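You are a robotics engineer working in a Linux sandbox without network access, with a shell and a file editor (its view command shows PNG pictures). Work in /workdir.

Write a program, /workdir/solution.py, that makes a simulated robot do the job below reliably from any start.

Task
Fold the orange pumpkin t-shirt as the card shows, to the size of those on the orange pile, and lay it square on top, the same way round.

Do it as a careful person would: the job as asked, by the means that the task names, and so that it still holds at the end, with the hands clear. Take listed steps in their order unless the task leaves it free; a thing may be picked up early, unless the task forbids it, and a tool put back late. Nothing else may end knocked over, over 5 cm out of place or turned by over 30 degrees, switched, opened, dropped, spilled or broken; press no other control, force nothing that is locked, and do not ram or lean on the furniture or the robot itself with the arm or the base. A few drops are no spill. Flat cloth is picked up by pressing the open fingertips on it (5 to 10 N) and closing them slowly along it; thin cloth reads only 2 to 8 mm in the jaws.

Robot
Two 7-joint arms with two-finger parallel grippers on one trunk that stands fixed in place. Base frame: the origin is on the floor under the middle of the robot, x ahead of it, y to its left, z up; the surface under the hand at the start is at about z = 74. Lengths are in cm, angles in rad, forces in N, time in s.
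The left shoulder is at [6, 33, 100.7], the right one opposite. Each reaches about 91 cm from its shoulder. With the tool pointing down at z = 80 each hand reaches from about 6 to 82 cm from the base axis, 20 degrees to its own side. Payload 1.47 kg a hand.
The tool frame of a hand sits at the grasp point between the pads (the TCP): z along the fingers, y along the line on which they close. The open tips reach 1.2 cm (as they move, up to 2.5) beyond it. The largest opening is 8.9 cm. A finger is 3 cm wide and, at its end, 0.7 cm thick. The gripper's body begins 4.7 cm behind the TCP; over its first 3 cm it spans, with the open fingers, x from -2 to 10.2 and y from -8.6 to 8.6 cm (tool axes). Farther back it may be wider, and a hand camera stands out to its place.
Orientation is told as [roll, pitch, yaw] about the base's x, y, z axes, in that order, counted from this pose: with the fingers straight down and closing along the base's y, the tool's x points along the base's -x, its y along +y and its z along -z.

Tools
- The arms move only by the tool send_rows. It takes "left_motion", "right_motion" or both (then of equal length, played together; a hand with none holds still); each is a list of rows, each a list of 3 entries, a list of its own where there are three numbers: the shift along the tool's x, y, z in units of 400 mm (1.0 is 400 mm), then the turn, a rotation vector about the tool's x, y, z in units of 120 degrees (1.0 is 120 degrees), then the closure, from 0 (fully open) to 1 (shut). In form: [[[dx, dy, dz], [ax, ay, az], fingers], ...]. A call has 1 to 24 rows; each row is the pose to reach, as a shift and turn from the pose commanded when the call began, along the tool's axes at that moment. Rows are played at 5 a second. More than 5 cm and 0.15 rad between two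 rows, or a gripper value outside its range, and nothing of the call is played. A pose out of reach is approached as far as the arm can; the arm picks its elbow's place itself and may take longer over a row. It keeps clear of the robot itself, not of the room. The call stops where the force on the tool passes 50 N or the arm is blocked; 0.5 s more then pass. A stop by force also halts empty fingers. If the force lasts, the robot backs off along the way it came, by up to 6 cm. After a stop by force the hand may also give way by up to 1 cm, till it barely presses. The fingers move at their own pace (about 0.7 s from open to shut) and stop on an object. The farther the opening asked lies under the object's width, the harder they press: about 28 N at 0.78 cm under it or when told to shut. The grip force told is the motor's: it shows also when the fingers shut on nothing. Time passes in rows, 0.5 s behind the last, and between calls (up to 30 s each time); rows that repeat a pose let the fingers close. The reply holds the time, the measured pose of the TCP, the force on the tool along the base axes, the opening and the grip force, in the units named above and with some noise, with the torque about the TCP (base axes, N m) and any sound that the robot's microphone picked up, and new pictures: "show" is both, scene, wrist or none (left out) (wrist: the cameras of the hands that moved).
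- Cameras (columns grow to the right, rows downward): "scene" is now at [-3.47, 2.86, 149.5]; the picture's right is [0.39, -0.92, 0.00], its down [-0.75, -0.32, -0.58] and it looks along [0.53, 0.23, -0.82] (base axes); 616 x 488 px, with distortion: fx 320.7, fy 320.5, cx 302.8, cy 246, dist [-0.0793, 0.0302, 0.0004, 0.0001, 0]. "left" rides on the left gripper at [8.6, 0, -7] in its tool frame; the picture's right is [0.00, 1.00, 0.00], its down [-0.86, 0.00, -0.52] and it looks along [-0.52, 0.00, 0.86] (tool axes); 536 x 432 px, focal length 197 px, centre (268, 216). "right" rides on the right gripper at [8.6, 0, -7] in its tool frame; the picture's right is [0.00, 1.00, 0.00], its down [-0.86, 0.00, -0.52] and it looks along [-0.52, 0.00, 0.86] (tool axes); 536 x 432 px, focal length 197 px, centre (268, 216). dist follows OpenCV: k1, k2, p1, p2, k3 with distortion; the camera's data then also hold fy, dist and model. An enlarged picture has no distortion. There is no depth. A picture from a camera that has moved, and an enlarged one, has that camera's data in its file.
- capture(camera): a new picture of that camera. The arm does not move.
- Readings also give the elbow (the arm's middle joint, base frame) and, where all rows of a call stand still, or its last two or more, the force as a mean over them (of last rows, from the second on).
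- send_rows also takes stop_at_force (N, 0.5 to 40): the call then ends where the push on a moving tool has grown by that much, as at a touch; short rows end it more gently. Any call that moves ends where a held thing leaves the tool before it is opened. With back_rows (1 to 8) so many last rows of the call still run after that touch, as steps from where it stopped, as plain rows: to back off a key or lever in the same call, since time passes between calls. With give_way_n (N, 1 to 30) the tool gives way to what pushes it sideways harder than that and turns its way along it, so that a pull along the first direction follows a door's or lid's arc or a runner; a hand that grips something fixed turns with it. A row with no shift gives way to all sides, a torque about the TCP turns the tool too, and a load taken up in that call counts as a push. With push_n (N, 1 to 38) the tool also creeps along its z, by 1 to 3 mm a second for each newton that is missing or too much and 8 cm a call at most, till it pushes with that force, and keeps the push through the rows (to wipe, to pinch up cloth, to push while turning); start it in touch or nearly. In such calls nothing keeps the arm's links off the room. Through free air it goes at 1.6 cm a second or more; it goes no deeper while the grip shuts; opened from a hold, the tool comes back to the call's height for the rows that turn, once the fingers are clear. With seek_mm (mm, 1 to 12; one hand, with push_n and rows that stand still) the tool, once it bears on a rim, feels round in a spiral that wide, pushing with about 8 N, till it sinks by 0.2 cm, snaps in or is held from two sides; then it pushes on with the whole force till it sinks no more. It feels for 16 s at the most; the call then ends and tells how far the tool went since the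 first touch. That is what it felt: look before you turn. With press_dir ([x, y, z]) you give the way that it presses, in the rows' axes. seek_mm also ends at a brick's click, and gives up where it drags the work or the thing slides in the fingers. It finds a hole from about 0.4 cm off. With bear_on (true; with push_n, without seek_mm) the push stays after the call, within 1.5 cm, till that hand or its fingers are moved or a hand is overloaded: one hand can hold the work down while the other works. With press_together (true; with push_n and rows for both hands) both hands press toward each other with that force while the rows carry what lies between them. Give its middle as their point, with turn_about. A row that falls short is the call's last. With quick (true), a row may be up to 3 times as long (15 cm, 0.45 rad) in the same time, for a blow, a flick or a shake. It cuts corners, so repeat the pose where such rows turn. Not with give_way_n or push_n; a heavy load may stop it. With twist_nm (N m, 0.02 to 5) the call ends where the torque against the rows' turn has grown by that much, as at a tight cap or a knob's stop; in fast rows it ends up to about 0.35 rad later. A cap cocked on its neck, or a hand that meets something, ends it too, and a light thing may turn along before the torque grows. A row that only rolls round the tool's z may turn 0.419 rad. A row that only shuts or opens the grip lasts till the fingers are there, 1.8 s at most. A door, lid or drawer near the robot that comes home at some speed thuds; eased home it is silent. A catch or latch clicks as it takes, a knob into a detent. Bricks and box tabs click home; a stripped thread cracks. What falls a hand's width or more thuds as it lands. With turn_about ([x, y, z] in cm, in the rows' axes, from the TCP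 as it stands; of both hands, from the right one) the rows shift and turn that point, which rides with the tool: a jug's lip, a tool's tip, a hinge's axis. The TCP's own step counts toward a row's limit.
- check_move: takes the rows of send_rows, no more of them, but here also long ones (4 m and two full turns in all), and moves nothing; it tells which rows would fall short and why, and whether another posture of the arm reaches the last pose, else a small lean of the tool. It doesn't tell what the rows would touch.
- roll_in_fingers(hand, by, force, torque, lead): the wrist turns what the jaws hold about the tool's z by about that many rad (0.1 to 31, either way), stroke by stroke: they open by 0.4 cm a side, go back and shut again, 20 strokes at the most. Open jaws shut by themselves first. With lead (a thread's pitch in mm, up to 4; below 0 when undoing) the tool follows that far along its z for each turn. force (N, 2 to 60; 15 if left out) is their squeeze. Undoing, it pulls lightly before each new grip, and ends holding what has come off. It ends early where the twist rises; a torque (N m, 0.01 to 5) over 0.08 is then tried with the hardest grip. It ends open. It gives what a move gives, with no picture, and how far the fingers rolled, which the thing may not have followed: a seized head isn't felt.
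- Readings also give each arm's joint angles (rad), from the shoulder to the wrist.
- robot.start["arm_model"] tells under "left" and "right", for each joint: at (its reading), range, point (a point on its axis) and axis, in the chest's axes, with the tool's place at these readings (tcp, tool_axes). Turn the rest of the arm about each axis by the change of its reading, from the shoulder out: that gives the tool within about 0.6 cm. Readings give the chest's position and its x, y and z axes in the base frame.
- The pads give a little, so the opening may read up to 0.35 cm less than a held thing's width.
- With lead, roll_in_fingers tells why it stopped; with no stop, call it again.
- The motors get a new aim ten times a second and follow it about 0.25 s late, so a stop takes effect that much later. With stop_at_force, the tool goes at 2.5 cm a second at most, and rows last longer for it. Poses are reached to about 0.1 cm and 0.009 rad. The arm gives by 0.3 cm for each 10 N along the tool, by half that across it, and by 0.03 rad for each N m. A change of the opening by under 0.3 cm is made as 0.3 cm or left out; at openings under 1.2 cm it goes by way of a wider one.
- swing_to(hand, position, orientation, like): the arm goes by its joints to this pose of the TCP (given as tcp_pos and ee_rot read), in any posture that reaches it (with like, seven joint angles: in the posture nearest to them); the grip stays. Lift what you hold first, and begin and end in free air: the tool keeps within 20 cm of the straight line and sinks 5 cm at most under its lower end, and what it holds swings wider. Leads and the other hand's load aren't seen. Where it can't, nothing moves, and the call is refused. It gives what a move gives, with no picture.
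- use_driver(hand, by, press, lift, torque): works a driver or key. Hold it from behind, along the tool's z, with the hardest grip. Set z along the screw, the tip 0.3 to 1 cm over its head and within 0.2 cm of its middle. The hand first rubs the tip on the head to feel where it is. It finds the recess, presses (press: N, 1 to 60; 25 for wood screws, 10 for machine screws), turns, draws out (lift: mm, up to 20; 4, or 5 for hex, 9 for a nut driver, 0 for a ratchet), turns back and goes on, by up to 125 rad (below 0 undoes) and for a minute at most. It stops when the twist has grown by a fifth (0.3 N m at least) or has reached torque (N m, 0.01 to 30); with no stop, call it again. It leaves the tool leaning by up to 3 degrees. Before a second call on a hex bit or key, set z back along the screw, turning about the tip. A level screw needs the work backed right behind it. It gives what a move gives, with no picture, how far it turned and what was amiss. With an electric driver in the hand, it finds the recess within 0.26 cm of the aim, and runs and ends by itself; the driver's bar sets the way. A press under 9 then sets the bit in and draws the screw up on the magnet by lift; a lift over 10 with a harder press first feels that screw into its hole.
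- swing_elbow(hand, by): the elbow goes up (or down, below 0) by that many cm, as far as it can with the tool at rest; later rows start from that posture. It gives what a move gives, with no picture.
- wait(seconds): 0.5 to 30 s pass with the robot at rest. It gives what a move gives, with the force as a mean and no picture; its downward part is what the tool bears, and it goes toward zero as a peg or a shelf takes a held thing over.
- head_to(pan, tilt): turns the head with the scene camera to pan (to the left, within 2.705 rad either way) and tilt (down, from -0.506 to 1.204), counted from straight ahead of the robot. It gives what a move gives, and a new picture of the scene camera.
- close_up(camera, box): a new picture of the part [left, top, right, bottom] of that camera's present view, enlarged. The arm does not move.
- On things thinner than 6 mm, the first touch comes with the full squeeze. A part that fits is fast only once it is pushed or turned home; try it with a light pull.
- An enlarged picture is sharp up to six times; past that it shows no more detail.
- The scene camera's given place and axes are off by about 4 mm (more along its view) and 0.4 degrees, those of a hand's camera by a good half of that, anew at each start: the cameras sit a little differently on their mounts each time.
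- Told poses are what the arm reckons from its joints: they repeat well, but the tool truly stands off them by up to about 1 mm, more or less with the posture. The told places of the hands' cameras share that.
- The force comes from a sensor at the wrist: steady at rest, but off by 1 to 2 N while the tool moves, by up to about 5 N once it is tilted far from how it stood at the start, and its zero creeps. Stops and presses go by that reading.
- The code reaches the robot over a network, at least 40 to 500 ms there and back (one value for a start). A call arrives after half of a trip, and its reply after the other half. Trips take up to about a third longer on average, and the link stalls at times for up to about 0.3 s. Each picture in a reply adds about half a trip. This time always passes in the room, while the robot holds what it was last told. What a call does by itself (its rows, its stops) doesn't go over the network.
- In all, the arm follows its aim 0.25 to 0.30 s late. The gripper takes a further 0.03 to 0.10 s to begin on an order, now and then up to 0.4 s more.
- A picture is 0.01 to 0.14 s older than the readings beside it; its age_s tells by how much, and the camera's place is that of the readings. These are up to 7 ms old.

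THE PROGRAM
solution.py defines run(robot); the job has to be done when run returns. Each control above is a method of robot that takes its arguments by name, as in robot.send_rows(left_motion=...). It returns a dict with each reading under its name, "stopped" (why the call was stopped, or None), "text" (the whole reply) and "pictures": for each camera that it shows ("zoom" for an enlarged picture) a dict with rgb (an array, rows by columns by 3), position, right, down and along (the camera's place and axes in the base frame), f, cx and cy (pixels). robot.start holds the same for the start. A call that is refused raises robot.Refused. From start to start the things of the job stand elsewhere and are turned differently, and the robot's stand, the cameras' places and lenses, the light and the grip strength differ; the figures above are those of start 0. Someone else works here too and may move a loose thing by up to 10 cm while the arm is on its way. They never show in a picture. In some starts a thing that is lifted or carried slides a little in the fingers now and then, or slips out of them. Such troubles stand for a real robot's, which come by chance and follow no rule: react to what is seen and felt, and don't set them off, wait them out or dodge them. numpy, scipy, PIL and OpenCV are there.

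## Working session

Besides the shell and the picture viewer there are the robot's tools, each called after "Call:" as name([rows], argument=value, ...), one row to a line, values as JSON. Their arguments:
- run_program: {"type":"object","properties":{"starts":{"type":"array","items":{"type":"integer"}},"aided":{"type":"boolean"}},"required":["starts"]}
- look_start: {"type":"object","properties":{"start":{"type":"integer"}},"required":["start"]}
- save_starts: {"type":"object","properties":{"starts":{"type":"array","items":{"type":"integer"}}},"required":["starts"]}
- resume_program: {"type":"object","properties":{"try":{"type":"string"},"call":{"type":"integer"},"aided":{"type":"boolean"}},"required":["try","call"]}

Start 0 reads:
clock: 0.0
left_tcp_pos: [39.71, 41.65, 104.35]
left_ee_rot: [0.0, 0.0, 0.0]
left_force: [0.0, 0.0, 0.0]
left_moment: [0.0, 0.0, 0.0]
left_finger_gap: 8.89
left_grip_force: 0.1
left_joint angles: [-1.159, -0.621, 0.689, 2.232, 0.384, 1.426, 2.515]
left_elbow: [3.51, 19.09, 126.88]
right_tcp_pos: [38.98, 3.84, 106.76]
right_ee_rot: [0.0, 0.0, 0.0]
right_force: [0.0, 0.0, 0.0]
right_moment: [0.0, 0.0, 0.0]
right_finger_gap: 8.89
right_grip_force: 0.1
right_joint angles: [0.77, 0.052, 0.073, 1.693, -0.003, 1.398, -2.297]
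right_elbow: [10.6, -28.01, 129.71]
chest position: [0.01, -0.01, 100.7]
chest axes: [[1.0, 0.0, 0.0], [0.0, 1.0, 0.0], [0.0, 0.0, 1.0]]
head pan, tilt: [0.401, 0.955]
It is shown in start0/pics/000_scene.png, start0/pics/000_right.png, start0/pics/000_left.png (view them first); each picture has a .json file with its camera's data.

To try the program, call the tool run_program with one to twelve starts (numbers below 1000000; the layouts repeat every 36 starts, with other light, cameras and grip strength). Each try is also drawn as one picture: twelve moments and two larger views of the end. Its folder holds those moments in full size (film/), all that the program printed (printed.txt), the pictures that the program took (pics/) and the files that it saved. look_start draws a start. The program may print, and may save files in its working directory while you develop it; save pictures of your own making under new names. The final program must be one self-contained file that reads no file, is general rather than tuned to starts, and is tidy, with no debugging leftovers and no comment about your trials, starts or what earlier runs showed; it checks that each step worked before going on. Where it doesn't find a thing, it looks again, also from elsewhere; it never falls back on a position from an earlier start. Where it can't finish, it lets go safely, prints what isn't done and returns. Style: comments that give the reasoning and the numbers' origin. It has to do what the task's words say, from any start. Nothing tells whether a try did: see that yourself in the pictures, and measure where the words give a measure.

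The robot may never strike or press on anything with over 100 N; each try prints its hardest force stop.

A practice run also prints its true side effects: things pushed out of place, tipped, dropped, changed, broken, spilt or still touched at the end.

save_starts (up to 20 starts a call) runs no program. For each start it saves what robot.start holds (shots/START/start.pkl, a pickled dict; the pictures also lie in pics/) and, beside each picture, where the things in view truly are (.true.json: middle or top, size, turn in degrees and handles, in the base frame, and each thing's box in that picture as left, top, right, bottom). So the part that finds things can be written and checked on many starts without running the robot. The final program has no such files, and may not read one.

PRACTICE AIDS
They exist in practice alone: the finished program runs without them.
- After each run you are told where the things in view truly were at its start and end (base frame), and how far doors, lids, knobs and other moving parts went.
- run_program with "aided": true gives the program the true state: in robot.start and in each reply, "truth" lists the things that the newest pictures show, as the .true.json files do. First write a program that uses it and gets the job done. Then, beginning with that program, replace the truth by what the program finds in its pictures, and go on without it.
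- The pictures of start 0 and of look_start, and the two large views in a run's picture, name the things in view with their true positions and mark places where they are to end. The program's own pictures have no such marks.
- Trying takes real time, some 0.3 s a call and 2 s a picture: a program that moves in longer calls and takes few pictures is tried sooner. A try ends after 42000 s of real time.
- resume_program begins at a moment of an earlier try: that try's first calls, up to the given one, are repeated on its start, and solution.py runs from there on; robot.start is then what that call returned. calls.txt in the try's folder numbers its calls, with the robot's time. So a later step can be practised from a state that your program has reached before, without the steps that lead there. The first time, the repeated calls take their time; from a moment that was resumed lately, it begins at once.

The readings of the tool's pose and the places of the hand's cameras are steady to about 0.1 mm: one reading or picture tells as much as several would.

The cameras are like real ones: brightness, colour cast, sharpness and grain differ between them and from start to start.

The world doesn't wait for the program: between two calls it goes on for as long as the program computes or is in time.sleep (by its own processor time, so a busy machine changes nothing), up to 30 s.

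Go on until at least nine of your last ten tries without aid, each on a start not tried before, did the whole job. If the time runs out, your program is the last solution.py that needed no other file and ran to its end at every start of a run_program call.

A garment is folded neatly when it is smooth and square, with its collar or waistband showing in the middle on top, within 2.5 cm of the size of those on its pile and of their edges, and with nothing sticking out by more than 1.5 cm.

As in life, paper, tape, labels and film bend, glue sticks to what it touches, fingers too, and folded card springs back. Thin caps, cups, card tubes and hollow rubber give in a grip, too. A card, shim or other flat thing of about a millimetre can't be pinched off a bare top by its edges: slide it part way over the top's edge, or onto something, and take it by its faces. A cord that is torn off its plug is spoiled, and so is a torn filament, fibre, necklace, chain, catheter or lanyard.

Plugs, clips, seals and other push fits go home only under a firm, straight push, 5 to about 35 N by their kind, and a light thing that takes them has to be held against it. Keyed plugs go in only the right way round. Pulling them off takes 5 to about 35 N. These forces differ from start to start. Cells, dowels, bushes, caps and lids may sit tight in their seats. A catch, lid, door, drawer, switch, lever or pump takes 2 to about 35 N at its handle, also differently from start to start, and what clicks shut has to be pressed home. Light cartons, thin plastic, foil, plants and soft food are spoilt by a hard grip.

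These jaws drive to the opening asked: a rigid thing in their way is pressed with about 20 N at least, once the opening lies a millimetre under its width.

```bash
cd /workdir && ls -laR . | head -50 && cat start0/pics/*.json
```

```text
.:
total 16
drwxr-xr-x  4 agent agent 4096 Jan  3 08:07 .
drwxr-xr-x 22 root  root  4096 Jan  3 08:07 ..
drwxr-xr-x  2 agent agent 4096 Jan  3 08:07 pics
drwxr-xr-x  3 agent agent 4096 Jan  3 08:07 start0

./pics:
total 8
drwxr-xr-x 2 agent agent 4096 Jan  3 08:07 .
drwxr-xr-x 4 agent agent 4096 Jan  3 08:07 ..

./start0:
total 12
drwxr-xr-x 3 agent agent 4096 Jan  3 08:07 .
drwxr-xr-x 4 agent agent 4096 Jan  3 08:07 ..
drwxr-xr-x 2 agent agent 4096 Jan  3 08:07 pics

./start0/pics:
total 1016
drwxr-xr-x 2 agent agent   4096 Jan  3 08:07 .
drwxr-xr-x 3 agent agent   4096 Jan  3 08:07 ..
-rw-r--r-- 1 agent agent    192 Jan  1  1970 000_left.json
-rw-r--r-- 1 agent agent 290173 Jan  1  1970 000_left.png
-rw-r--r-- 1 agent agent    193 Jan  1  1970 000_right.json
-rw-r--r-- 1 agent agent 347260 Jan  1  1970 000_right.png
-rw-r--r-- 1 agent agent    270 Jan  1  1970 000_scene.json
-rw-r--r-- 1 agent agent 378273 Jan  1  1970 000_scene.png
{"position": [31.13, 41.61, 111.33], "right": [0.0003, 1.0, -0.0006], "down": [0.8559, -0.0, 0.5172], "along": [0.5172, -0.0007, -0.8559], "f": 197.2, "cx": 268.0, "cy": 216.0, "age_s": 0.038}{"position": [30.32, 3.77, 113.81], "right": [0.0007, 1.0, 0.0001], "down": [0.8561, -0.0006, 0.5168], "along": [0.5168, -0.0002, -0.8561], "f": 197.2, "cx": 268.0, "cy": 216.0, "age_s": 0.033}{"position": [-3.47, 2.86, 149.5], "right": [0.3909, -0.9205, 0.0], "down": [-0.7511, -0.3189, -0.578], "along": [0.5321, 0.2259, -0.816], "f": 320.7, "cx": 302.8, "cy": 246.0, "fy": 320.5, "dist": [-0.0793, 0.0302, 0.0004, 0.0001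, 0], "model": "radial", "age_s": 0.036}
```

View /workdir/start0/pics/000_scene.png

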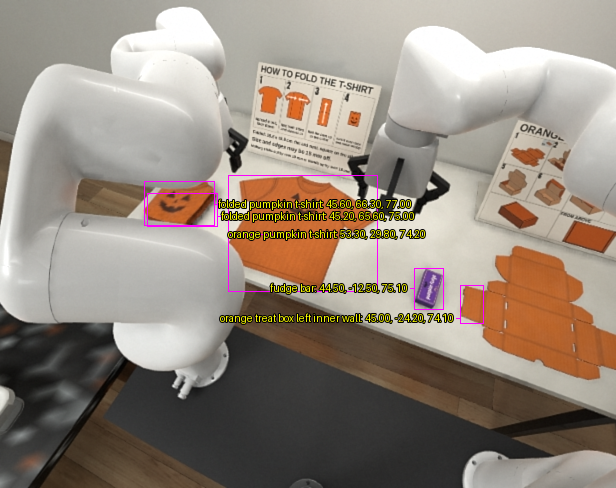

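View /workdir/start0/pics/000_right.png

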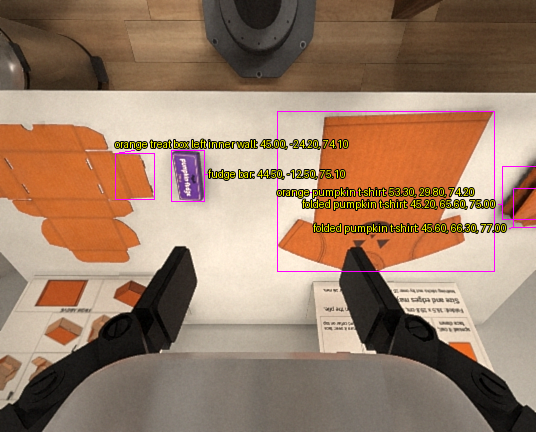

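View /workdir/start0/pics/000_left.png

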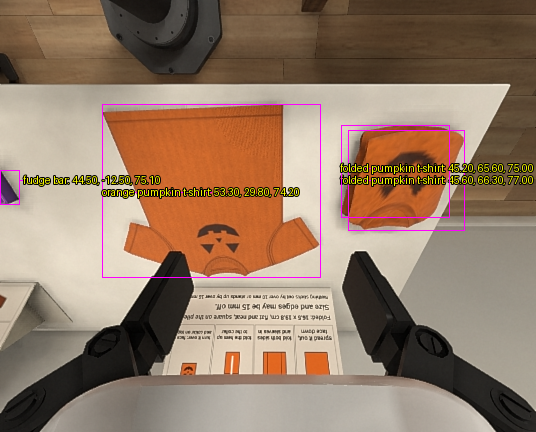

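Call:
save_starts(starts=[0,1,2,3,4,5,6,7,8,9,10,11,12,13,14,15,16,17,18,19])

```text
shots/0: start.pkl, pics/000_scene.true.json, pics/000_right.true.json, pics/000_left.true.json
shots/1: start.pkl, pics/000_scene.true.json, pics/000_right.true.json, pics/000_left.true.json
shots/2: start.pkl, pics/000_scene.true.json, pics/000_right.true.json, pics/000_left.true.json
shots/3: start.pkl, pics/000_scene.true.json, pics/000_right.true.json, pics/000_left.true.json
shots/4: start.pkl, pics/000_scene.true.json, pics/000_right.true.json, pics/000_left.true.json
shots/5: start.pkl, pics/000_scene.true.json, pics/000_right.true.json, pics/000_left.true.json
shots/6: start.pkl, pics/000_scene.true.json, pics/000_right.true.json, pics/000_left.true.json
shots/7: start.pkl, pics/000_scene.true.json, pics/000_right.true.json, pics/000_left.true.json
shots/8: start.pkl, pics/000_scene.true.json, pics/000_right.true.json, pics/000_left.true.json
shots/9: start.pkl, pics/000_scene.true.json, pics/000_right.true.json, pics/000_left.true.json
shots/10: start.pkl, pics/000_scene.true.json, pics/000_right.true.json, pics/000_left.true.json
shots/11: start.pkl, pics/000_scene.true.json, pics/000_right.true.json, pics/000_left.true.json
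shots/12: start.pkl, pics/000_scene.true.json, pics/000_right.true.json, pics/000_left.true.json
shots/13: start.pkl, pics/000_scene.true.json, pics/000_right.true.json, pics/000_left.true.json
shots/14: start.pkl, pics/000_scene.true.json, pics/000_right.true.json, pics/000_left.true.json
shots/15: start.pkl, pics/000_scene.true.json, pics/000_right.true.json, pics/000_left.true.json
shots/16: start.pkl, pics/000_scene.true.json, pics/000_right.true.json, pics/000_left.true.json
shots/17: start.pkl, pics/000_scene.true.json, pics/000_right.true.json, pics/000_left.true.json
shots/18: start.pkl, pics/000_scene.true.json, pics/000_right.true.json, pics/000_left.true.json
shots/19: start.pkl, pics/000_scene.true.json, pics/000_right.true.json, pics/000_left.true.json
```

```bash
cd /workdir && nproc && free -g && python3 -c "import cv2, numpy, scipy; print(cv2.__version__, numpy.__version__, scipy.__version__)"; pip list 2>/dev/null | head -50
```

```text
2
               total        used        free      shared  buff/cache   available
Mem:               3           0           3           0           0           3
Swap:              0           0           0
4.12.0 2.3.5 1.16.1
```

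```bash
cd /workdir && ls shots/0 shots/0/pics && cat shots/0/pics/000_scene.true.json && echo && cat shots/0/pics/000_left.true.json && python3 -c "
import pickle
d=pickle.load(open('shots/0/start.pkl','rb'))
for k,v in d.items():
    if k!='pictures': print(k, v)
for k,v in d['pictures'].items():
    print(k,{a:(b if a!='rgb' else b.shape) for a,b in v.items()})
"
```

```text
shots/0:
pics
start.pkl

shots/0/pics:
000_left.json
000_left.png
000_left.true.json
000_right.json
000_right.png
000_right.true.json
000_scene.json
000_scene.png
000_scene.true.json
{"time_s": 0.0, "things": [{"name": "orange pumpkin t-shirt", "centre": [53.3, 29.8, 74.2], "corners": [[64.2, 7.2, 74.3], [62.5, 53.2, 74.3], [32.2, 44.1, 74.2], [33.4, 14.0, 74.2]], "top_z": 74.9, "own_corners": [[32.2, 44.1, 74.2], [33.4, 14.0, 74.2], [64.2, 7.2, 74.3], [62.5, 53.2, 74.3]], "lies_open": 1.0, "neck": [71.3, 30.5, 74.2], "box": [228, 175, 377, 291]}, {"name": "fudge bar", "centre": [44.5, -12.5, 75.1], "size": [10.0, 4.8, 2.2], "yaw": -4.0, "tilt": 0, "foot_top_z": [74.0, 76.2], "box": [414, 268, 443, 309]}, {"name": "folded pumpkin t-shirt", "centre": [45.6, 66.3, 77.0], "size": [18.0, 19.9, 2.0], "yaw": -87.0, "tilt": 0, "foot_top_z": [76.0, 78.1], "box": [144, 181, 214, 225]}, {"name": "folded pumpkin t-shirt", "centre": [45.2, 65.6, 75.0], "size": [18.0, 19.9, 2.0], "yaw": -90.0, "tilt": 0, "foot_top_z": [73.7, 76.2], "box": [147, 193, 217, 226]}, {"name": "orange treat box left inner wall", "centre": [45.0, -24.2, 74.1], "handles": [[45.0, -22.6, 74.1]], "moves": "turns", "axis": [1.0, 0.0, 0.0], "pivot": [45.0, -26.6, 74.1], "now": 0.0, "shut_open": [90.0, 0.0], "box": [460, 285, 483, 323]}]}
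{"time_s": 0.0, "things": [{"name": "orange pumpkin t-shirt", "centre": [53.3, 29.8, 74.2], "corners": [[64.2, 7.2, 74.3], [62.5, 53.2, 74.3], [32.2, 44.1, 74.2], [33.4, 14.0, 74.2]], "top_z": 74.9, "own_corners": [[32.2, 44.1, 74.2], [33.4, 14.0, 74.2], [64.2, 7.2, 74.3], [62.5, 53.2, 74.3]], "lies_open": 1.0, "neck": [71.3, 30.5, 74.2], "box": [102, 104, 320, 277]}, {"name": "fudge bar", "centre": [44.5, -12.5, 75.1], "size": [10.0, 4.8, 2.2], "yaw": -4.0, "tilt": 0, "foot_top_z": [74.0, 76.2], "box": [0, 170, 19, 204]}, {"name": "folded pumpkin t-shirt", "centre": [45.6, 66.3, 77.0], "size": [18.0, 19.9, 2.0], "yaw": -87.0, "tilt": 0, "foot_top_z": [76.0, 78.1], "box": [348, 130, 464, 230]}, {"name": "folded pumpkin t-shirt", "centre": [45.2, 65.6, 75.0], "size": [18.0, 19.9, 2.0], "yaw": -90.0, "tilt": 0, "foot_top_z": [73.7, 76.2], "box": [341, 125, 449, 217]}, {"name": "orange treat box left inner wall", "centre": [45.0, -24.2, 74.1], "handles": [[45.0, -22.6, 74.1]], "moves": "turns", "axis": [1.0, 0.0, 0.0], "pivot": [45.0, -26.6, 74.1], "now": 0.0, "shut_open": [90.0, 0.0]}]}stopped None
text clock: 0.0
left_tcp_pos: [39.71, 41.65, 104.35]
left_ee_rot: [0.0, 0.0, 0.0]
left_force: [0.0, 0.0, 0.0]
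left_moment: [0.0, 0.0, 0.0]
left_finger_gap: 8.89
left_grip_force: 0.1
left_joint angles: [-1.159, -0.621, 0.689, 2.232, 0.384, 1.426, 2.515]
left_elbow: [3.51, 19.09, 126.88]
right_tcp_pos: [38.98, 3.84, 106.76]
right_ee_rot: [0.0, 0.0, 0.0]
right_force: [0.0, 0.0, 0.0]
right_moment: [0.0, 0.0, 0.0]
right_finger_gap: 8.89
right_grip_force: 0.1
right_joint angles: [0.77, 0.052, 0.073, 1.693, -0.003, 1.398, -2.297]
right_elbow: [10.6, -28.01, 129.71]
chest position: [0.01, -0.01, 100.7]
chest axes: [[1.0, 0.0, 0.0], [0.0, 1.0, 0.0], [0.0, 0.0, 1.0]]
head pan, tilt: [0.401, 0.955]
clock 0.0
left_tcp_pos [39.71, 41.65, 104.35]
left_ee_rot [0.0, 0.0, 0.0]
left_force [0.0, 0.0, 0.0]
left_moment [0.0, 0.0, 0.0]
left_finger_gap 8.89
left_grip_force 0.1
left_joint angles [-1.159, -0.621, 0.689, 2.232, 0.384, 1.426, 2.515]
left_elbow [3.51, 19.09, 126.88]
right_tcp_pos [38.98, 3.84, 106.76]
right_ee_rot [0.0, 0.0, 0.0]
right_force [0.0, 0.0, 0.0]
right_moment [0.0, 0.0, 0.0]
right_finger_gap 8.89
right_grip_force 0.1
right_joint angles [0.77, 0.052, 0.073, 1.693, -0.003, 1.398, -2.297]
right_elbow [10.6, -28.01, 129.71]
chest position [0.01, -0.01, 100.7]
chest axes [[1.0, 0.0, 0.0], [0.0, 1.0, 0.0], [0.0, 0.0, 1.0]]
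head pan, tilt [0.401, 0.955]
arm_model {'left': {'at': [-1.15803, -0.62134, 0.68853, 2.23175, 0.38362, 1.42541, 2.51484], 'range': [[-3.05433, 3.05433], [-2.02458, 2.05949], [-3.05433, 3.05433], [-0.05236, 3.15905], [-3.05433, 3.05433], [-1.65806, 3.10669], [-3.05433, 3.05433]], 'point': [[6.0, 33.0, 0.0], [6.0, 33.0, 0.0], [-0.84, 17.38, 23.83], [3.54, 19.06, 26.18], [33.53, 37.19, 28.35], [33.53, 37.19, 28.35], [39.7, 41.64, 18.65]], 'axis': [[0.0, 0.0, -1.0], [-0.916, 0.4011, 0.0], [0.2335, 0.5332, -0.8131], [-0.5, 0.783, 0.3699], [-0.8016, -0.5801, 0.1444], [-0.5863, 0.8101, -0.0006], [-0.0007, 0.0002, 1.0]], 'slides': [False, False, False, False, False, False, False], 'tcp': [39.71, 41.64, 3.67], 'tool_axes': [[-1.0, 0.0002, -0.0007], [0.0002, 1.0, -0.0002], [0.0007, -0.0002, -1.0]]}, 'right': {'at': [0.76952, 0.05166, 0.0733, 1.69227, -0.00384, 1.39714, -2.29755], 'range': [[-3.05433, 3.05433], [-2.02458, 2.05949], [-3.05433, 3.05433], [-0.05236, 3.15905], [-3.05433, 3.05433], [-1.65806, 3.10669], [-3.05433, 3.05433]], 'point': [[6.0, -33.0, 0.0], [6.0, -33.0, 0.0], [7.09, -31.95, 29.26], [10.58, -28.03, 28.99], [33.92, -1.86, 30.73], [33.92, -1.86, 30.73], [38.98, 3.82, 21.03]], 'axis': [[0.0, 0.0, 1.0], [-0.6958, 0.7182, 0.0], [0.0371, 0.036, 0.9987], [-0.7464, 0.6654, 0.0038], [0.655, 0.7357, -0.1722], [-0.7469, 0.665, 0.0], [0.0003, 0.0004, -1.0]], 'slides': [False, False, False, False, False, False, False], 'tcp': [38.98, 3.83, 6.05], 'tool_axes': [[-1.0, 0.0007, -0.0003], [0.0007, 1.0, 0.0004], [0.0003, 0.0004, -1.0]]}}
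scene {'position': array([ -3.47,   2.86, 149.5 ]), 'right': array([ 0.3909, -0.9205,  0.    ]), 'down': array([-0.7511, -0.3189, -0.578 ]), 'along': array([ 0.5321,  0.2259, -0.816 ]), 'f': 320.7, 'cx': 302.8, 'cy': 246.0, 'fy': 320.5, 'dist': array([-0.0793,  0.0302,  0.0004,  0.0001,  0.    ]), 'model': 'radial', 'age_s': 0.036, 'rgb': (488, 616, 3)}
right {'position': array([ 30.32,   3.77, 113.81]), 'right': array([7.e-04, 1.e+00, 1.e-04]), 'down': array([ 8.561e-01, -6.000e-04,  5.168e-01]), 'along': array([ 5.168e-01, -2.000e-04, -8.561e-01]), 'f': 197.2, 'cx': 268.0, 'cy': 216.0, 'age_s': 0.033, 'rgb': (432, 536, 3)}
left {'position': array([ 31.13,  41.61, 111.33]), 'right': array([ 3.e-04,  1.e+00, -6.e-04]), 'down': array([ 0.8559, -0.    ,  0.5172]), 'along': array([ 5.172e-01, -7.000e-04, -8.559e-01]), 'f': 197.2, 'cx': 268.0, 'cy': 216.0, 'age_s': 0.038, 'rgb': (432, 536, 3)}
```

```bash
cd /workdir && mkdir -p dev && cat > dev/mont.py <<'E'
import sys, cv2, numpy as np
def montage(files, cols, out, scale=1.0, labels=None):
    ims=[cv2.imread(f) if isinstance(f,str) else f for f in files]
    h=max(i.shape[0] for i in ims); w=max(i.shape[1] for i in ims)
    rows=(len(ims)+cols-1)//cols
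    M=np.zeros((rows*h,cols*w,3),np.uint8)
    for k,i in enumerate(ims):
        r,c=divmod(k,cols)
        M[r*h:r*h+i.shape[0],c*w:c*w+i.shape[1]]=i
        lab=labels[k] if labels else (files[k] if isinstance(files[k],str) else str(k))
        cv2.putText(M,lab[-40:],(c*w+5,r*h+20),cv2.FONT_HERSHEY_SIMPLEX,0.6,(0,255,0),2)
    if scale!=1: M=cv2.resize(M,None,fx=scale,fy=scale,interpolation=cv2.INTER_AREA)
    cv2.imwrite(out,M)
if __name__=='__main__':
    montage(sys.argv[4:],int(sys.argv[2]),sys.argv[1],float(sys.argv[3]))
E
python3 dev/mont.py /tmp/a.png 4 0.75 $(for i in $(seq 0 11); do echo shots/$i/pics/000_scene.png; done); python3 dev/mont.py /tmp/b.png 4 0.85 $(for i in $(seq 0 11); do echo shots/$i/pics/000_left.png; done)
```

```text
(no output)
```

View /tmp/a.png

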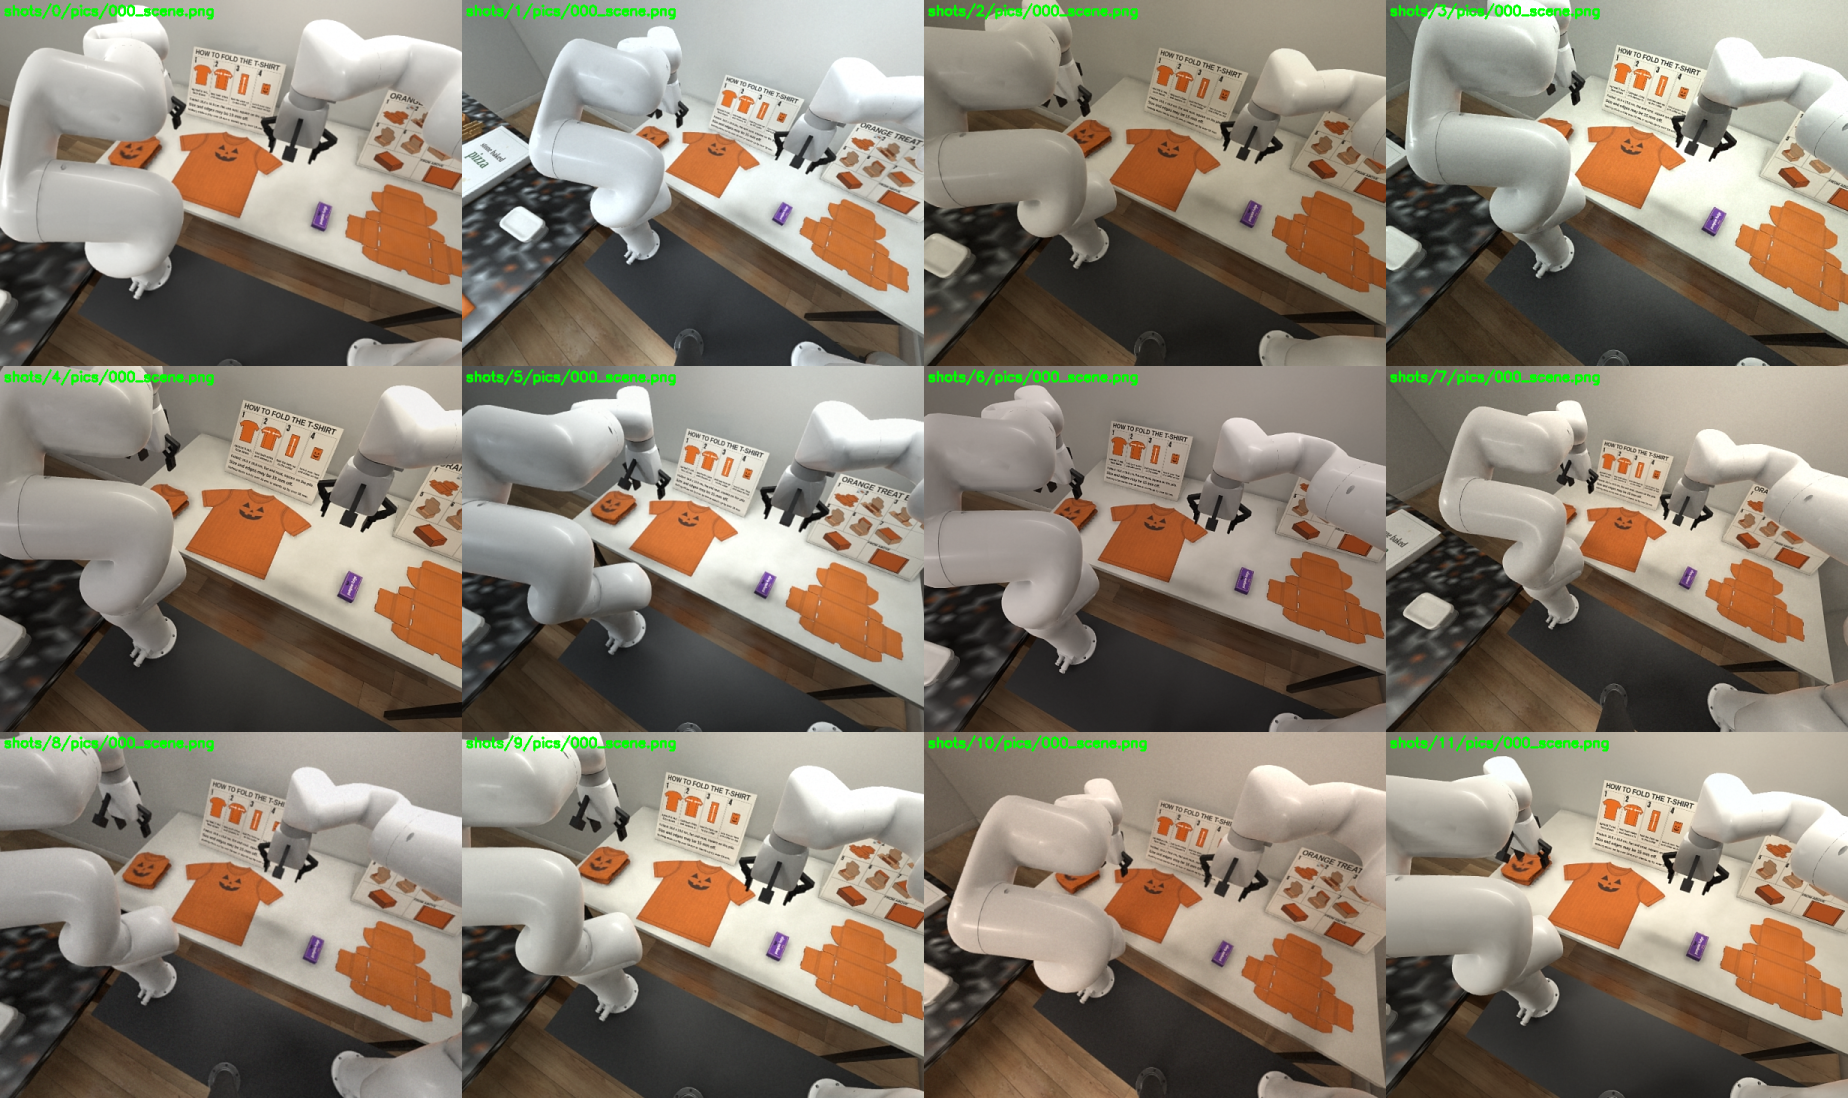

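View /tmp/b.png

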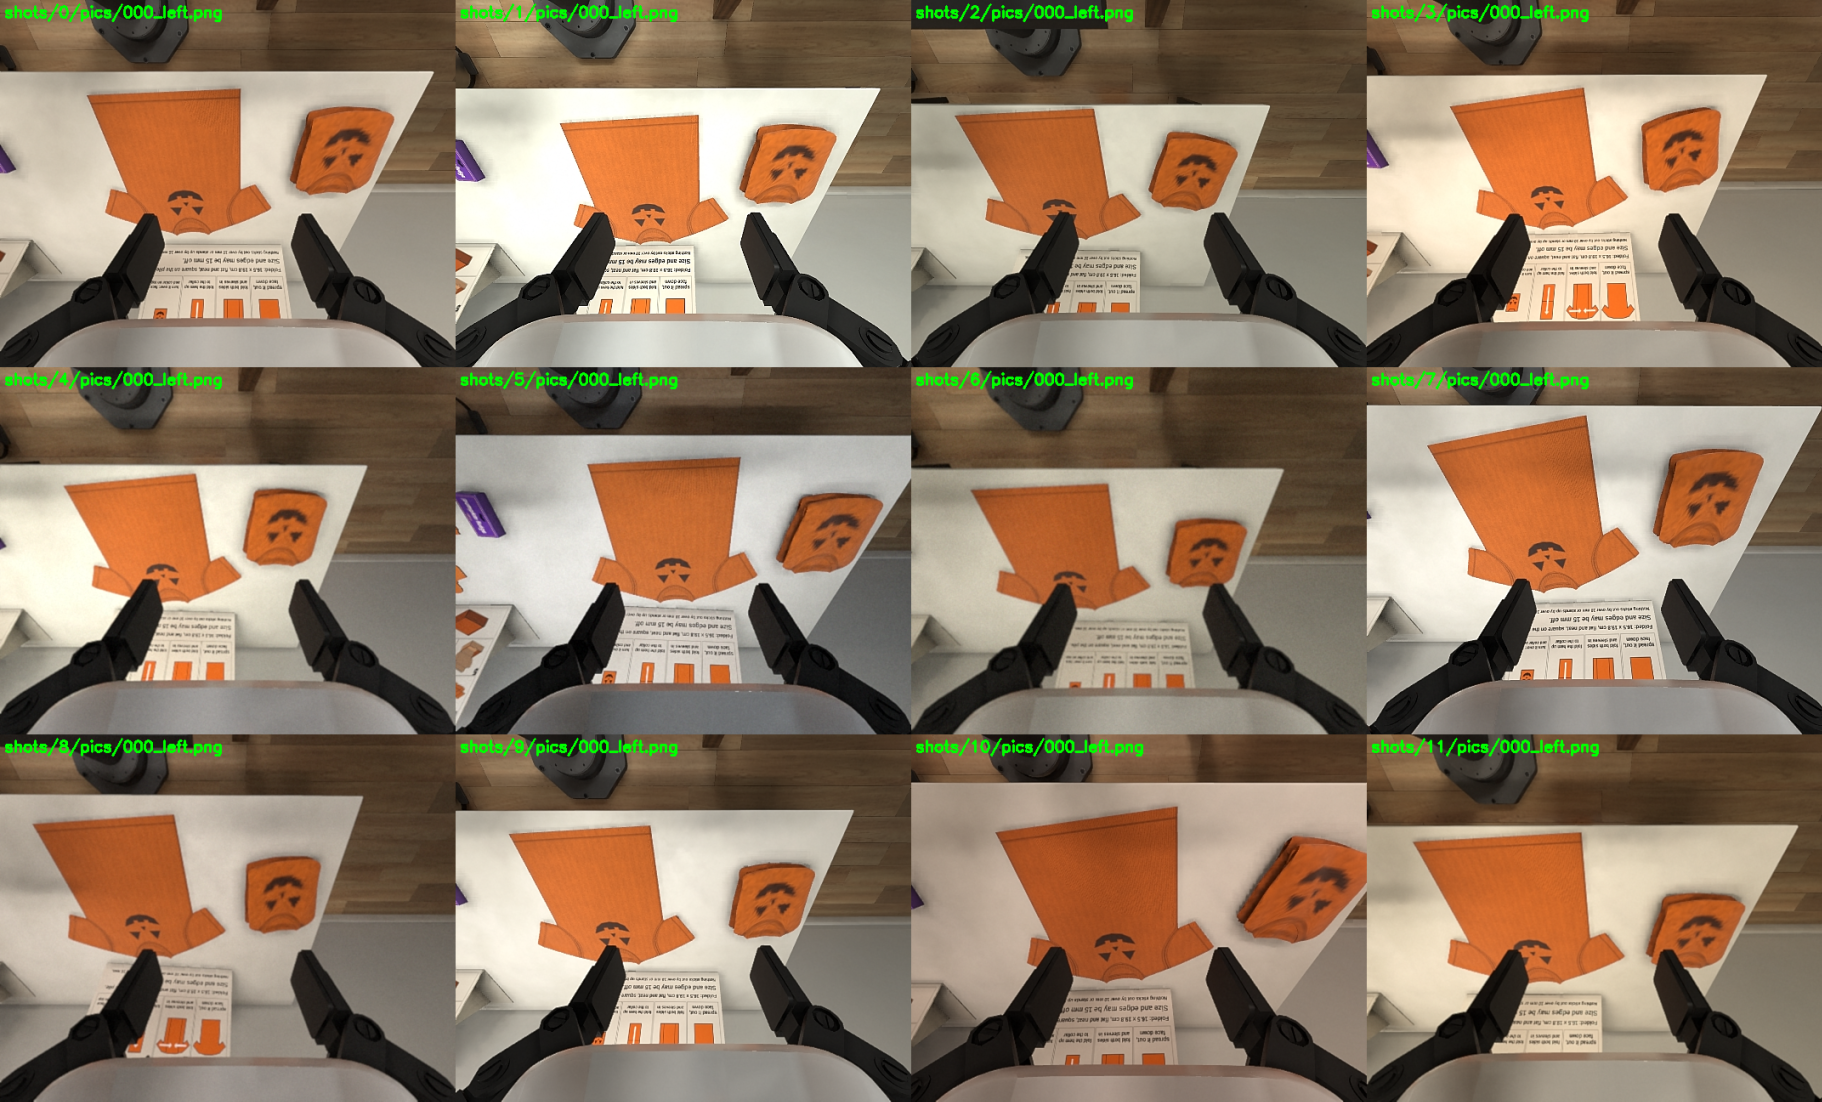

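```bash
cd /workdir && cat > solution.py <<'E'
import numpy as np
def run(robot):
    r=robot.close_up(camera="scene", box=[240,55,390,175])
    print(r["text"])
    r=robot.close_up(camera="left", box=[330,110,480,240])
    r=robot.close_up(camera="left", box=[90,90,330,290])
    r=robot.close_up(camera="left", box=[160,270,350,380])
    r=robot.head_to(pan=0.0,tilt=0.8)
    r=robot.head_to(pan=-0.6,tilt=0.8)
    r=robot.head_to(pan=1.2,tilt=0.8)
    print(r["text"])
E
python3 - <<'E'
import json,pickle
for i in range(20):
    seen={}
    for c in ['scene','left','right']:
        for t in json.load(open(f'/workdir/shots/{i}/pics/000_{c}.true.json'))['things']:
            seen[(t['name'],tuple(t['centre']))]=t
    d=pickle.load(open(f'/workdir/shots/{i}/start.pkl','rb'))
    print(i,d['left_tcp_pos'],d['right_tcp_pos'],d['chest position'],d['head pan, tilt'],d['pictures']['scene']['position'],d['pictures']['scene']['f'],d['pictures']['left']['f'])
    for t in seen.values():
        if 'shirt' in t['name'] or 'fudge' in t['name']:
            print('    ',{k:v for k,v in t.items() if k not in('box','corners','name','tilt')})
E
```

```text
0 [39.71, 41.65, 104.35] [38.98, 3.84, 106.76] [0.01, -0.01, 100.7] [0.401, 0.955] [ -3.47   2.86 149.5 ] 320.7 197.2
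     {'centre': [53.3, 29.8, 74.2], 'top_z': 74.9, 'own_corners': [[32.2, 44.1, 74.2], [33.4, 14.0, 74.2], [64.2, 7.2, 74.3], [62.5, 53.2, 74.3]], 'lies_open': 1.0, 'neck': [71.3, 30.5, 74.2]}
     {'centre': [44.5, -12.5, 75.1], 'size': [10.0, 4.8, 2.2], 'yaw': -4.0, 'foot_top_z': [74.0, 76.2]}
     {'centre': [45.6, 66.3, 77.0], 'size': [18.0, 19.9, 2.0], 'yaw': -87.0, 'foot_top_z': [76.0, 78.1]}
     {'centre': [45.2, 65.6, 75.0], 'size': [18.0, 19.9, 2.0], 'yaw': -90.0, 'foot_top_z': [73.7, 76.2]}
1 [42.02, 45.41, 105.11] [46.35, 0.43, 106.07] [0.01, 0.01, 100.71] [0.609, 0.953] [ -4.19   4.18 149.5 ] 258.8 197.2
     {'centre': [60.7, 35.1, 74.2], 'top_z': 74.9, 'own_corners': [[39.4, 49.0, 74.2], [41.1, 18.9, 74.2], [72.0, 12.7, 74.3], [69.5, 58.7, 74.3]], 'lies_open': 1.0, 'neck': [78.7, 36.1, 74.2]}
     {'centre': [49.5, -7.5, 75.1], 'size': [10.0, 4.8, 2.2], 'yaw': -4.0, 'foot_top_z': [74.0, 76.2]}
     {'centre': [51.5, 70.1, 77.0], 'size': [18.0, 19.9, 2.0], 'yaw': -90.0, 'foot_top_z': [76.0, 78.1]}
     {'centre': [51.0, 69.3, 75.0], 'size': [18.0, 19.9, 2.0], 'yaw': -93.0, 'foot_top_z': [73.7, 76.2]}
2 [33.86, 52.75, 105.34] [46.29, 0.86, 100.78] [-0.0, 0.01, 100.7] [0.513, 0.995] [ -4.05   3.47 149.2 ] 292.5 197.2
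     {'centre': [51.3, 28.9, 74.2], 'top_z': 74.9, 'own_corners': [[30.1, 43.0, 74.2], [31.5, 12.9, 74.2], [62.4, 6.4, 74.3], [60.3, 52.4, 74.3]], 'lies_open': 1.0, 'neck': [69.3, 29.8, 74.2]}
     {'centre': [44.5, -12.5, 75.1], 'size': [10.0, 4.8, 2.2], 'yaw': -4.0, 'foot_top_z': [74.0, 76.2]}
     {'centre': [45.6, 65.4, 77.0], 'size': [18.0, 19.9, 2.0], 'yaw': -99.0, 'foot_top_z': [76.0, 78.1]}
     {'centre': [44.8, 64.7, 75.0], 'size': [18.0, 19.9, 2.0], 'yaw': -102.0, 'foot_top_z': [73.7, 76.2]}
3 [39.23, 49.15, 108.24] [45.52, 8.23, 102.42] [-0.0, 0.0, 100.7] [0.567, 0.972] [ -4.12   3.88 149.37] 312.9 197.2
     {'centre': [53.9, 34.5, 74.2], 'top_z': 74.9, 'own_corners': [[31.7, 47.0, 74.2], [35.3, 17.1, 74.2], [66.6, 12.8, 74.3], [61.2, 58.5, 74.3]], 'lies_open': 1.0, 'neck': [71.8, 36.6, 74.2]}
     {'centre': [44.5, -7.5, 75.1], 'size': [10.0, 4.8, 2.2], 'yaw': -4.0, 'foot_top_z': [74.0, 76.2]}
     {'centre': [46.4, 70.5, 77.0], 'size': [18.0, 19.9, 2.0], 'yaw': -74.0, 'foot_top_z': [76.0, 78.1]}
     {'centre': [46.0, 70.0, 75.0], 'size': [18.0, 19.9, 2.0], 'yaw': -76.0, 'foot_top_z': [73.7, 76.2]}
4 [39.94, 50.02, 106.93] [46.27, -0.36, 104.72] [-0.02, -0.01, 100.7] [0.511, 0.953] [ -3.81   3.58 149.51] 346.0 197.2
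     {'centre': [57.8, 29.9, 74.2], 'top_z': 74.9, 'own_corners': [[36.1, 43.2, 74.2], [38.6, 13.2, 74.2], [69.8, 7.9, 74.3], [65.9, 53.7, 74.3]], 'lies_open': 1.0, 'neck': [75.7, 31.5, 74.2]}
     {'centre': [49.5, -12.5, 75.1], 'size': [10.0, 4.8, 2.2], 'yaw': -4.0, 'foot_top_z': [74.0, 76.2]}
     {'centre': [49.5, 63.9, 77.0], 'size': [18.0, 19.9, 2.0], 'yaw': -91.0, 'foot_top_z': [76.0, 78.1]}
     {'centre': [48.9, 63.2, 75.0], 'size': [18.0, 19.9, 2.0], 'yaw': -94.0, 'foot_top_z': [73.7, 76.2]}
5 [40.54, 43.21, 104.3] [46.25, 1.54, 106.42] [-0.01, -0.0, 100.72] [0.513, 0.93] [ -3.71   3.66 149.68] 292.0 197.2
     {'centre': [54.1, 39.8, 74.2], 'top_z': 74.9, 'own_corners': [[33.0, 54.0, 74.2], [34.2, 23.9, 74.2], [65.1, 17.2, 74.3], [63.2, 63.2, 74.3]], 'lies_open': 1.0, 'neck': [72.1, 40.6, 74.2]}
     {'centre': [44.5, -2.5, 75.1], 'size': [10.0, 4.8, 2.2], 'yaw': -4.0, 'foot_top_z': [74.0, 76.2]}
     {'centre': [49.9, 76.4, 77.0], 'size': [18.0, 19.9, 2.0], 'yaw': -88.0, 'foot_top_z': [76.0, 78.1]}
     {'centre': [49.4, 75.7, 75.0], 'size': [18.0, 19.9, 2.0], 'yaw': -90.0, 'foot_top_z': [73.7, 76.2]}
6 [39.68, 50.33, 105.16] [46.04, 4.47, 102.42] [-0.01, -0.0, 100.72] [0.387, 0.922] [ -3.24   2.83 149.74] 309.3 197.2
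     {'centre': [58.3, 29.5, 74.2], 'top_z': 74.9, 'own_corners': [[37.2, 43.7, 74.2], [38.5, 13.6, 74.2], [69.4, 7.0, 74.3], [67.4, 52.9, 74.3]], 'lies_open': 1.0, 'neck': [76.3, 30.3, 74.2]}
     {'centre': [49.5, -12.5, 75.1], 'size': [10.0, 4.8, 2.2], 'yaw': -4.0, 'foot_top_z': [74.0, 76.2]}
     {'centre': [55.0, 67.0, 77.0], 'size': [18.0, 19.9, 2.0], 'yaw': -89.0, 'foot_top_z': [76.0, 78.1]}
     {'centre': [54.5, 66.3, 75.0], 'size': [18.0, 19.9, 2.0], 'yaw': -92.0, 'foot_top_z': [73.7, 76.2]}
7 [44.37, 46.22, 104.1] [45.87, 5.79, 103.62] [-0.01, -0.01, 100.7] [0.517, 0.967] [ -3.9    3.58 149.41] 246.7 197.2
     {'centre': [53.4, 32.7, 74.2], 'top_z': 74.9, 'own_corners': [[30.9, 44.5, 74.2], [35.4, 14.7, 74.2], [66.8, 11.4, 74.3], [59.9, 56.9, 74.3]], 'lies_open': 1.0, 'neck': [71.2, 35.4, 74.2]}
     {'centre': [44.5, -7.5, 75.1], 'size': [10.0, 4.8, 2.2], 'yaw': -4.0, 'foot_top_z': [74.0, 76.2]}
     {'centre': [46.0, 68.9, 77.0], 'size': [18.0, 19.9, 2.0], 'yaw': -86.0, 'foot_top_z': [76.0, 78.1]}
     {'centre': [45.6, 68.2, 75.0], 'size': [18.0, 19.9, 2.0], 'yaw': -89.0, 'foot_top_z': [73.7, 76.2]}
8 [36.61, 53.19, 107.75] [45.6, 7.4, 100.54] [0.01, 0.0, 100.7] [0.442, 1.007] [ -3.88   2.98 149.12] 293.5 197.2
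     {'centre': [49.1, 28.4, 74.2], 'top_z': 74.9, 'own_corners': [[27.7, 42.2, 74.2], [29.5, 12.1, 74.2], [60.6, 6.1, 74.3], [57.8, 52.0, 74.3]], 'lies_open': 1.0, 'neck': [67.1, 29.5, 74.2]}
     {'centre': [39.5, -12.5, 75.1], 'size': [10.0, 4.8, 2.2], 'yaw': -4.0, 'foot_top_z': [74.0, 76.2]}
     {'centre': [46.0, 66.8, 77.0], 'size': [18.0, 19.9, 2.0], 'yaw': -82.0, 'foot_top_z': [76.0, 78.1]}
     {'centre': [45.5, 66.3, 75.0], 'size': [18.0, 19.9, 2.0], 'yaw': -85.0, 'foot_top_z': [73.7, 76.2]}
9 [39.0, 51.06, 106.58] [39.03, 3.02, 104.61] [-0.0, -0.01, 100.71] [0.469, 0.969] [ -3.75   3.27 149.39] 317.6 197.2
     {'centre': [53.4, 29.9, 74.2], 'top_z': 74.9, 'own_corners': [[32.2, 43.9, 74.2], [33.7, 13.8, 74.2], [64.6, 7.4, 74.3], [62.3, 53.4, 74.3]], 'lies_open': 1.0, 'neck': [71.4, 30.8, 74.2]}
     {'centre': [44.5, -7.5, 75.1], 'size': [10.0, 4.8, 2.2], 'yaw': -4.0, 'foot_top_z': [74.0, 76.2]}
     {'centre': [49.9, 72.5, 77.0], 'size': [18.0, 19.9, 2.0], 'yaw': -86.0, 'foot_top_z': [76.0, 78.1]}
     {'centre': [49.5, 71.8, 75.0], 'size': [18.0, 19.9, 2.0], 'yaw': -89.0, 'foot_top_z': [73.7, 76.2]}
10 [36.74, 44.43, 98.96] [38.56, 6.75, 108.19] [-0.0, -0.01, 100.71] [0.543, 0.969] [ -4.     3.73 149.39] 274.8 197.2
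     {'centre': [49.6, 37.8, 74.2], 'top_z': 74.9, 'own_corners': [[27.4, 50.3, 74.2], [31.0, 20.4, 74.2], [62.4, 16.2, 74.3], [56.8, 61.9, 74.3]], 'lies_open': 1.0, 'neck': [67.5, 40.0, 74.2]}
     {'centre': [39.5, -2.5, 75.1], 'size': [10.0, 4.8, 2.2], 'yaw': -4.0, 'foot_top_z': [74.0, 76.2]}
     {'centre': [42.5, 75.5, 77.0], 'size': [18.0, 19.9, 2.0], 'yaw': -100.0, 'foot_top_z': [76.0, 78.1]}
     {'centre': [41.7, 74.9, 75.0], 'size': [18.0, 19.9, 2.0], 'yaw': -103.0, 'foot_top_z': [73.7, 76.2]}
11 [36.85, 49.43, 99.84] [46.17, 3.24, 100.98] [0.01, 0.01, 100.69] [0.443, 0.97] [ -3.67   3.1  149.39] 316.7 197.2
     {'centre': [51.7, 33.4, 74.2], 'top_z': 74.9, 'own_corners': [[30.5, 47.5, 74.2], [31.9, 17.4, 74.2], [62.9, 10.9, 74.3], [60.6, 56.9, 74.3]], 'lies_open': 1.0, 'neck': [69.7, 34.3, 74.2]}
     {'centre': [44.5, -7.5, 75.1], 'size': [10.0, 4.8, 2.2], 'yaw': -4.0, 'foot_top_z': [74.0, 76.2]}
     {'centre': [52.0, 72.2, 77.0], 'size': [18.0, 19.9, 2.0], 'yaw': -89.0, 'foot_top_z': [76.0, 78.1]}
     {'centre': [51.5, 71.5, 75.0], 'size': [18.0, 19.9, 2.0], 'yaw': -92.0, 'foot_top_z': [73.7, 76.2]}
12 [40.77, 49.33, 108.21] [46.06, 4.48, 102.16] [0.02, 0.01, 100.7] [0.592, 0.944] [ -4.07   4.1  149.57] 296.7 197.2
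     {'centre': [53.5, 38.7, 74.2], 'top_z': 74.9, 'own_corners': [[31.9, 52.2, 74.2], [34.2, 22.1, 74.2], [65.3, 16.5, 74.3], [61.8, 62.4, 74.3]], 'lies_open': 1.0, 'neck': [71.4, 40.1, 74.2]}
     {'centre': [44.5, -2.5, 75.1], 'size': [10.0, 4.8, 2.2], 'yaw': -4.0, 'foot_top_z': [74.0, 76.2]}
     {'centre': [45.8, 77.0, 77.0], 'size': [18.0, 19.9, 2.0], 'yaw': -89.0, 'foot_top_z': [76.0, 78.1]}
     {'centre': [45.3, 76.3, 75.0], 'size': [18.0, 19.9, 2.0], 'yaw': -92.0, 'foot_top_z': [73.7, 76.2]}
13 [34.53, 45.08, 101.79] [45.8, 6.43, 99.71] [-0.0, -0.01, 100.7] [0.476, 0.944] [ -3.65   3.39 149.57] 265.3 197.2
     {'centre': [56.3, 29.9, 74.2], 'top_z': 74.9, 'own_corners': [[35.0, 43.8, 74.2], [36.6, 13.8, 74.2], [67.6, 7.5, 74.3], [65.1, 53.4, 74.3]], 'lies_open': 1.0, 'neck': [74.3, 30.9, 74.2]}
     {'centre': [49.5, -12.5, 75.1], 'size': [10.0, 4.8, 2.2], 'yaw': -4.0, 'foot_top_z': [74.0, 76.2]}
     {'centre': [51.7, 65.4, 77.0], 'size': [18.0, 19.9, 2.0], 'yaw': -97.0, 'foot_top_z': [76.0, 78.1]}
     {'centre': [50.9, 64.8, 75.0], 'size': [18.0, 19.9, 2.0], 'yaw': -99.0, 'foot_top_z': [73.7, 76.2]}
14 [40.38, 48.27, 108.21] [38.93, 4.71, 105.7] [0.01, -0.01, 100.68] [0.48, 0.977] [ -3.84   3.31 149.33] 313.3 197.2
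     {'centre': [52.4, 28.5, 74.2], 'top_z': 74.9, 'own_corners': [[30.6, 41.6, 74.2], [33.4, 11.7, 74.2], [64.6, 6.5, 74.3], [60.3, 52.4, 74.3]], 'lies_open': 1.0, 'neck': [70.3, 30.2, 74.2]}
     {'centre': [44.5, -12.5, 75.1], 'size': [10.0, 4.8, 2.2], 'yaw': -4.0, 'foot_top_z': [74.0, 76.2]}
     {'centre': [45.8, 66.2, 77.0], 'size': [18.0, 19.9, 2.0], 'yaw': -86.0, 'foot_top_z': [76.0, 78.1]}
     {'centre': [45.3, 65.5, 75.0], 'size': [18.0, 19.9, 2.0], 'yaw': -88.0, 'foot_top_z': [73.7, 76.2]}
15 [34.98, 44.78, 101.9] [49.49, 2.27, 105.41] [0.01, -0.0, 100.7] [0.487, 0.97] [ -3.83   3.38 149.38] 269.7 197.2
     {'centre': [55.6, 30.1, 74.2], 'top_z': 74.9, 'own_corners': [[34.6, 44.5, 74.2], [35.6, 14.4, 74.2], [66.4, 7.4, 74.3], [64.9, 53.4, 74.3]], 'lies_open': 1.0, 'neck': [73.6, 30.7, 74.2]}
     {'centre': [44.5, -12.5, 75.1], 'size': [10.0, 4.8, 2.2], 'yaw': -4.0, 'foot_top_z': [74.0, 76.2]}
     {'centre': [50.4, 67.4, 77.0], 'size': [18.0, 19.9, 2.0], 'yaw': -89.0, 'foot_top_z': [76.0, 78.1]}
     {'centre': [49.9, 66.7, 75.0], 'size': [18.0, 19.9, 2.0], 'yaw': -92.0, 'foot_top_z': [73.7, 76.2]}
16 [38.48, 51.23, 106.82] [45.76, 7.13, 98.64] [-0.01, 0.01, 100.7] [0.4, 0.974] [ -3.57   2.8  149.36] 300.9 197.2
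     {'centre': [55.1, 26.1, 74.2], 'top_z': 74.9, 'own_corners': [[34.0, 40.3, 74.2], [35.3, 10.2, 74.2], [66.2, 3.6, 74.3], [64.2, 49.5, 74.3]], 'lies_open': 1.0, 'neck': [73.1, 26.9, 74.2]}
     {'centre': [44.5, -12.5, 75.1], 'size': [10.0, 4.8, 2.2], 'yaw': -4.0, 'foot_top_z': [74.0, 76.2]}
     {'centre': [47.2, 64.8, 77.0], 'size': [18.0, 19.9, 2.0], 'yaw': -94.0, 'foot_top_z': [76.0, 78.1]}
     {'centre': [46.5, 64.1, 75.0], 'size': [18.0, 19.9, 2.0], 'yaw': -97.0, 'foot_top_z': [73.7, 76.2]}
17 [45.34, 48.78, 103.5] [46.2, 2.76, 106.19] [0.01, -0.0, 100.68] [0.571, 1.033] [ -4.46   3.69 148.94] 325.2 197.2
     {'centre': [47.2, 30.2, 74.2], 'top_z': 74.9, 'own_corners': [[26.1, 44.4, 74.2], [27.3, 14.4, 74.2], [58.2, 7.6, 74.3], [56.4, 53.6, 74.3]], 'lies_open': 1.0, 'neck': [65.2, 30.9, 74.2]}
     {'centre': [40.9, 64.5, 77.0], 'size': [18.0, 19.9, 2.0], 'yaw': -85.0, 'foot_top_z': [76.0, 78.1]}
     {'centre': [40.4, 63.9, 75.0], 'size': [18.0, 19.9, 2.0], 'yaw': -88.0, 'foot_top_z': [73.7, 76.2]}
     {'centre': [39.5, -12.5, 75.1], 'size': [10.0, 4.8, 2.2], 'yaw': -4.0, 'foot_top_z': [74.0, 76.2]}
18 [39.11, 51.38, 108.17] [45.64, 7.56, 104.59] [0.01, -0.01, 100.69] [0.499, 0.988] [ -3.96   3.4  149.25] 296.8 197.2
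     {'centre': [53.3, 26.6, 74.2], 'top_z': 74.9, 'own_corners': [[30.9, 38.6, 74.2], [35.1, 8.8, 74.2], [66.5, 5.2, 74.3], [60.1, 50.8, 74.3]], 'lies_open': 1.0, 'neck': [71.1, 29.1, 74.2]}
     {'centre': [48.5, 65.8, 77.0], 'size': [18.0, 19.9, 2.0], 'yaw': -83.0, 'foot_top_z': [76.0, 78.1]}
     {'centre': [44.5, -12.5, 75.1], 'size': [10.0, 4.8, 2.2], 'yaw': -4.0, 'foot_top_z': [74.0, 76.2]}
     {'centre': [48.0, 65.3, 75.0], 'size': [18.0, 19.9, 2.0], 'yaw': -86.0, 'foot_top_z': [73.7, 76.2]}
19 [42.99, 47.45, 106.89] [38.84, 5.18, 108.18] [0.02, -0.0, 100.69] [0.393, 0.944] [ -3.38   2.83 149.57] 317.5 197.2
     {'centre': [58.0, 26.2, 74.2], 'top_z': 74.9, 'own_corners': [[36.8, 40.3, 74.2], [38.2, 10.2, 74.2], [69.1, 3.7, 74.3], [67.0, 49.7, 74.3]], 'lies_open': 1.0, 'neck': [76.0, 27.1, 74.2]}
     {'centre': [49.5, -12.5, 75.1], 'size': [10.0, 4.8, 2.2], 'yaw': -4.0, 'foot_top_z': [74.0, 76.2]}
     {'centre': [64.1, 68.0, 77.0], 'size': [18.0, 19.9, 2.0], 'yaw': -87.0, 'foot_top_z': [76.0, 78.1]}
     {'centre': [63.6, 67.3, 75.0], 'size': [18.0, 19.9, 2.0], 'yaw': -90.0, 'foot_top_z': [73.7, 76.2]}
```

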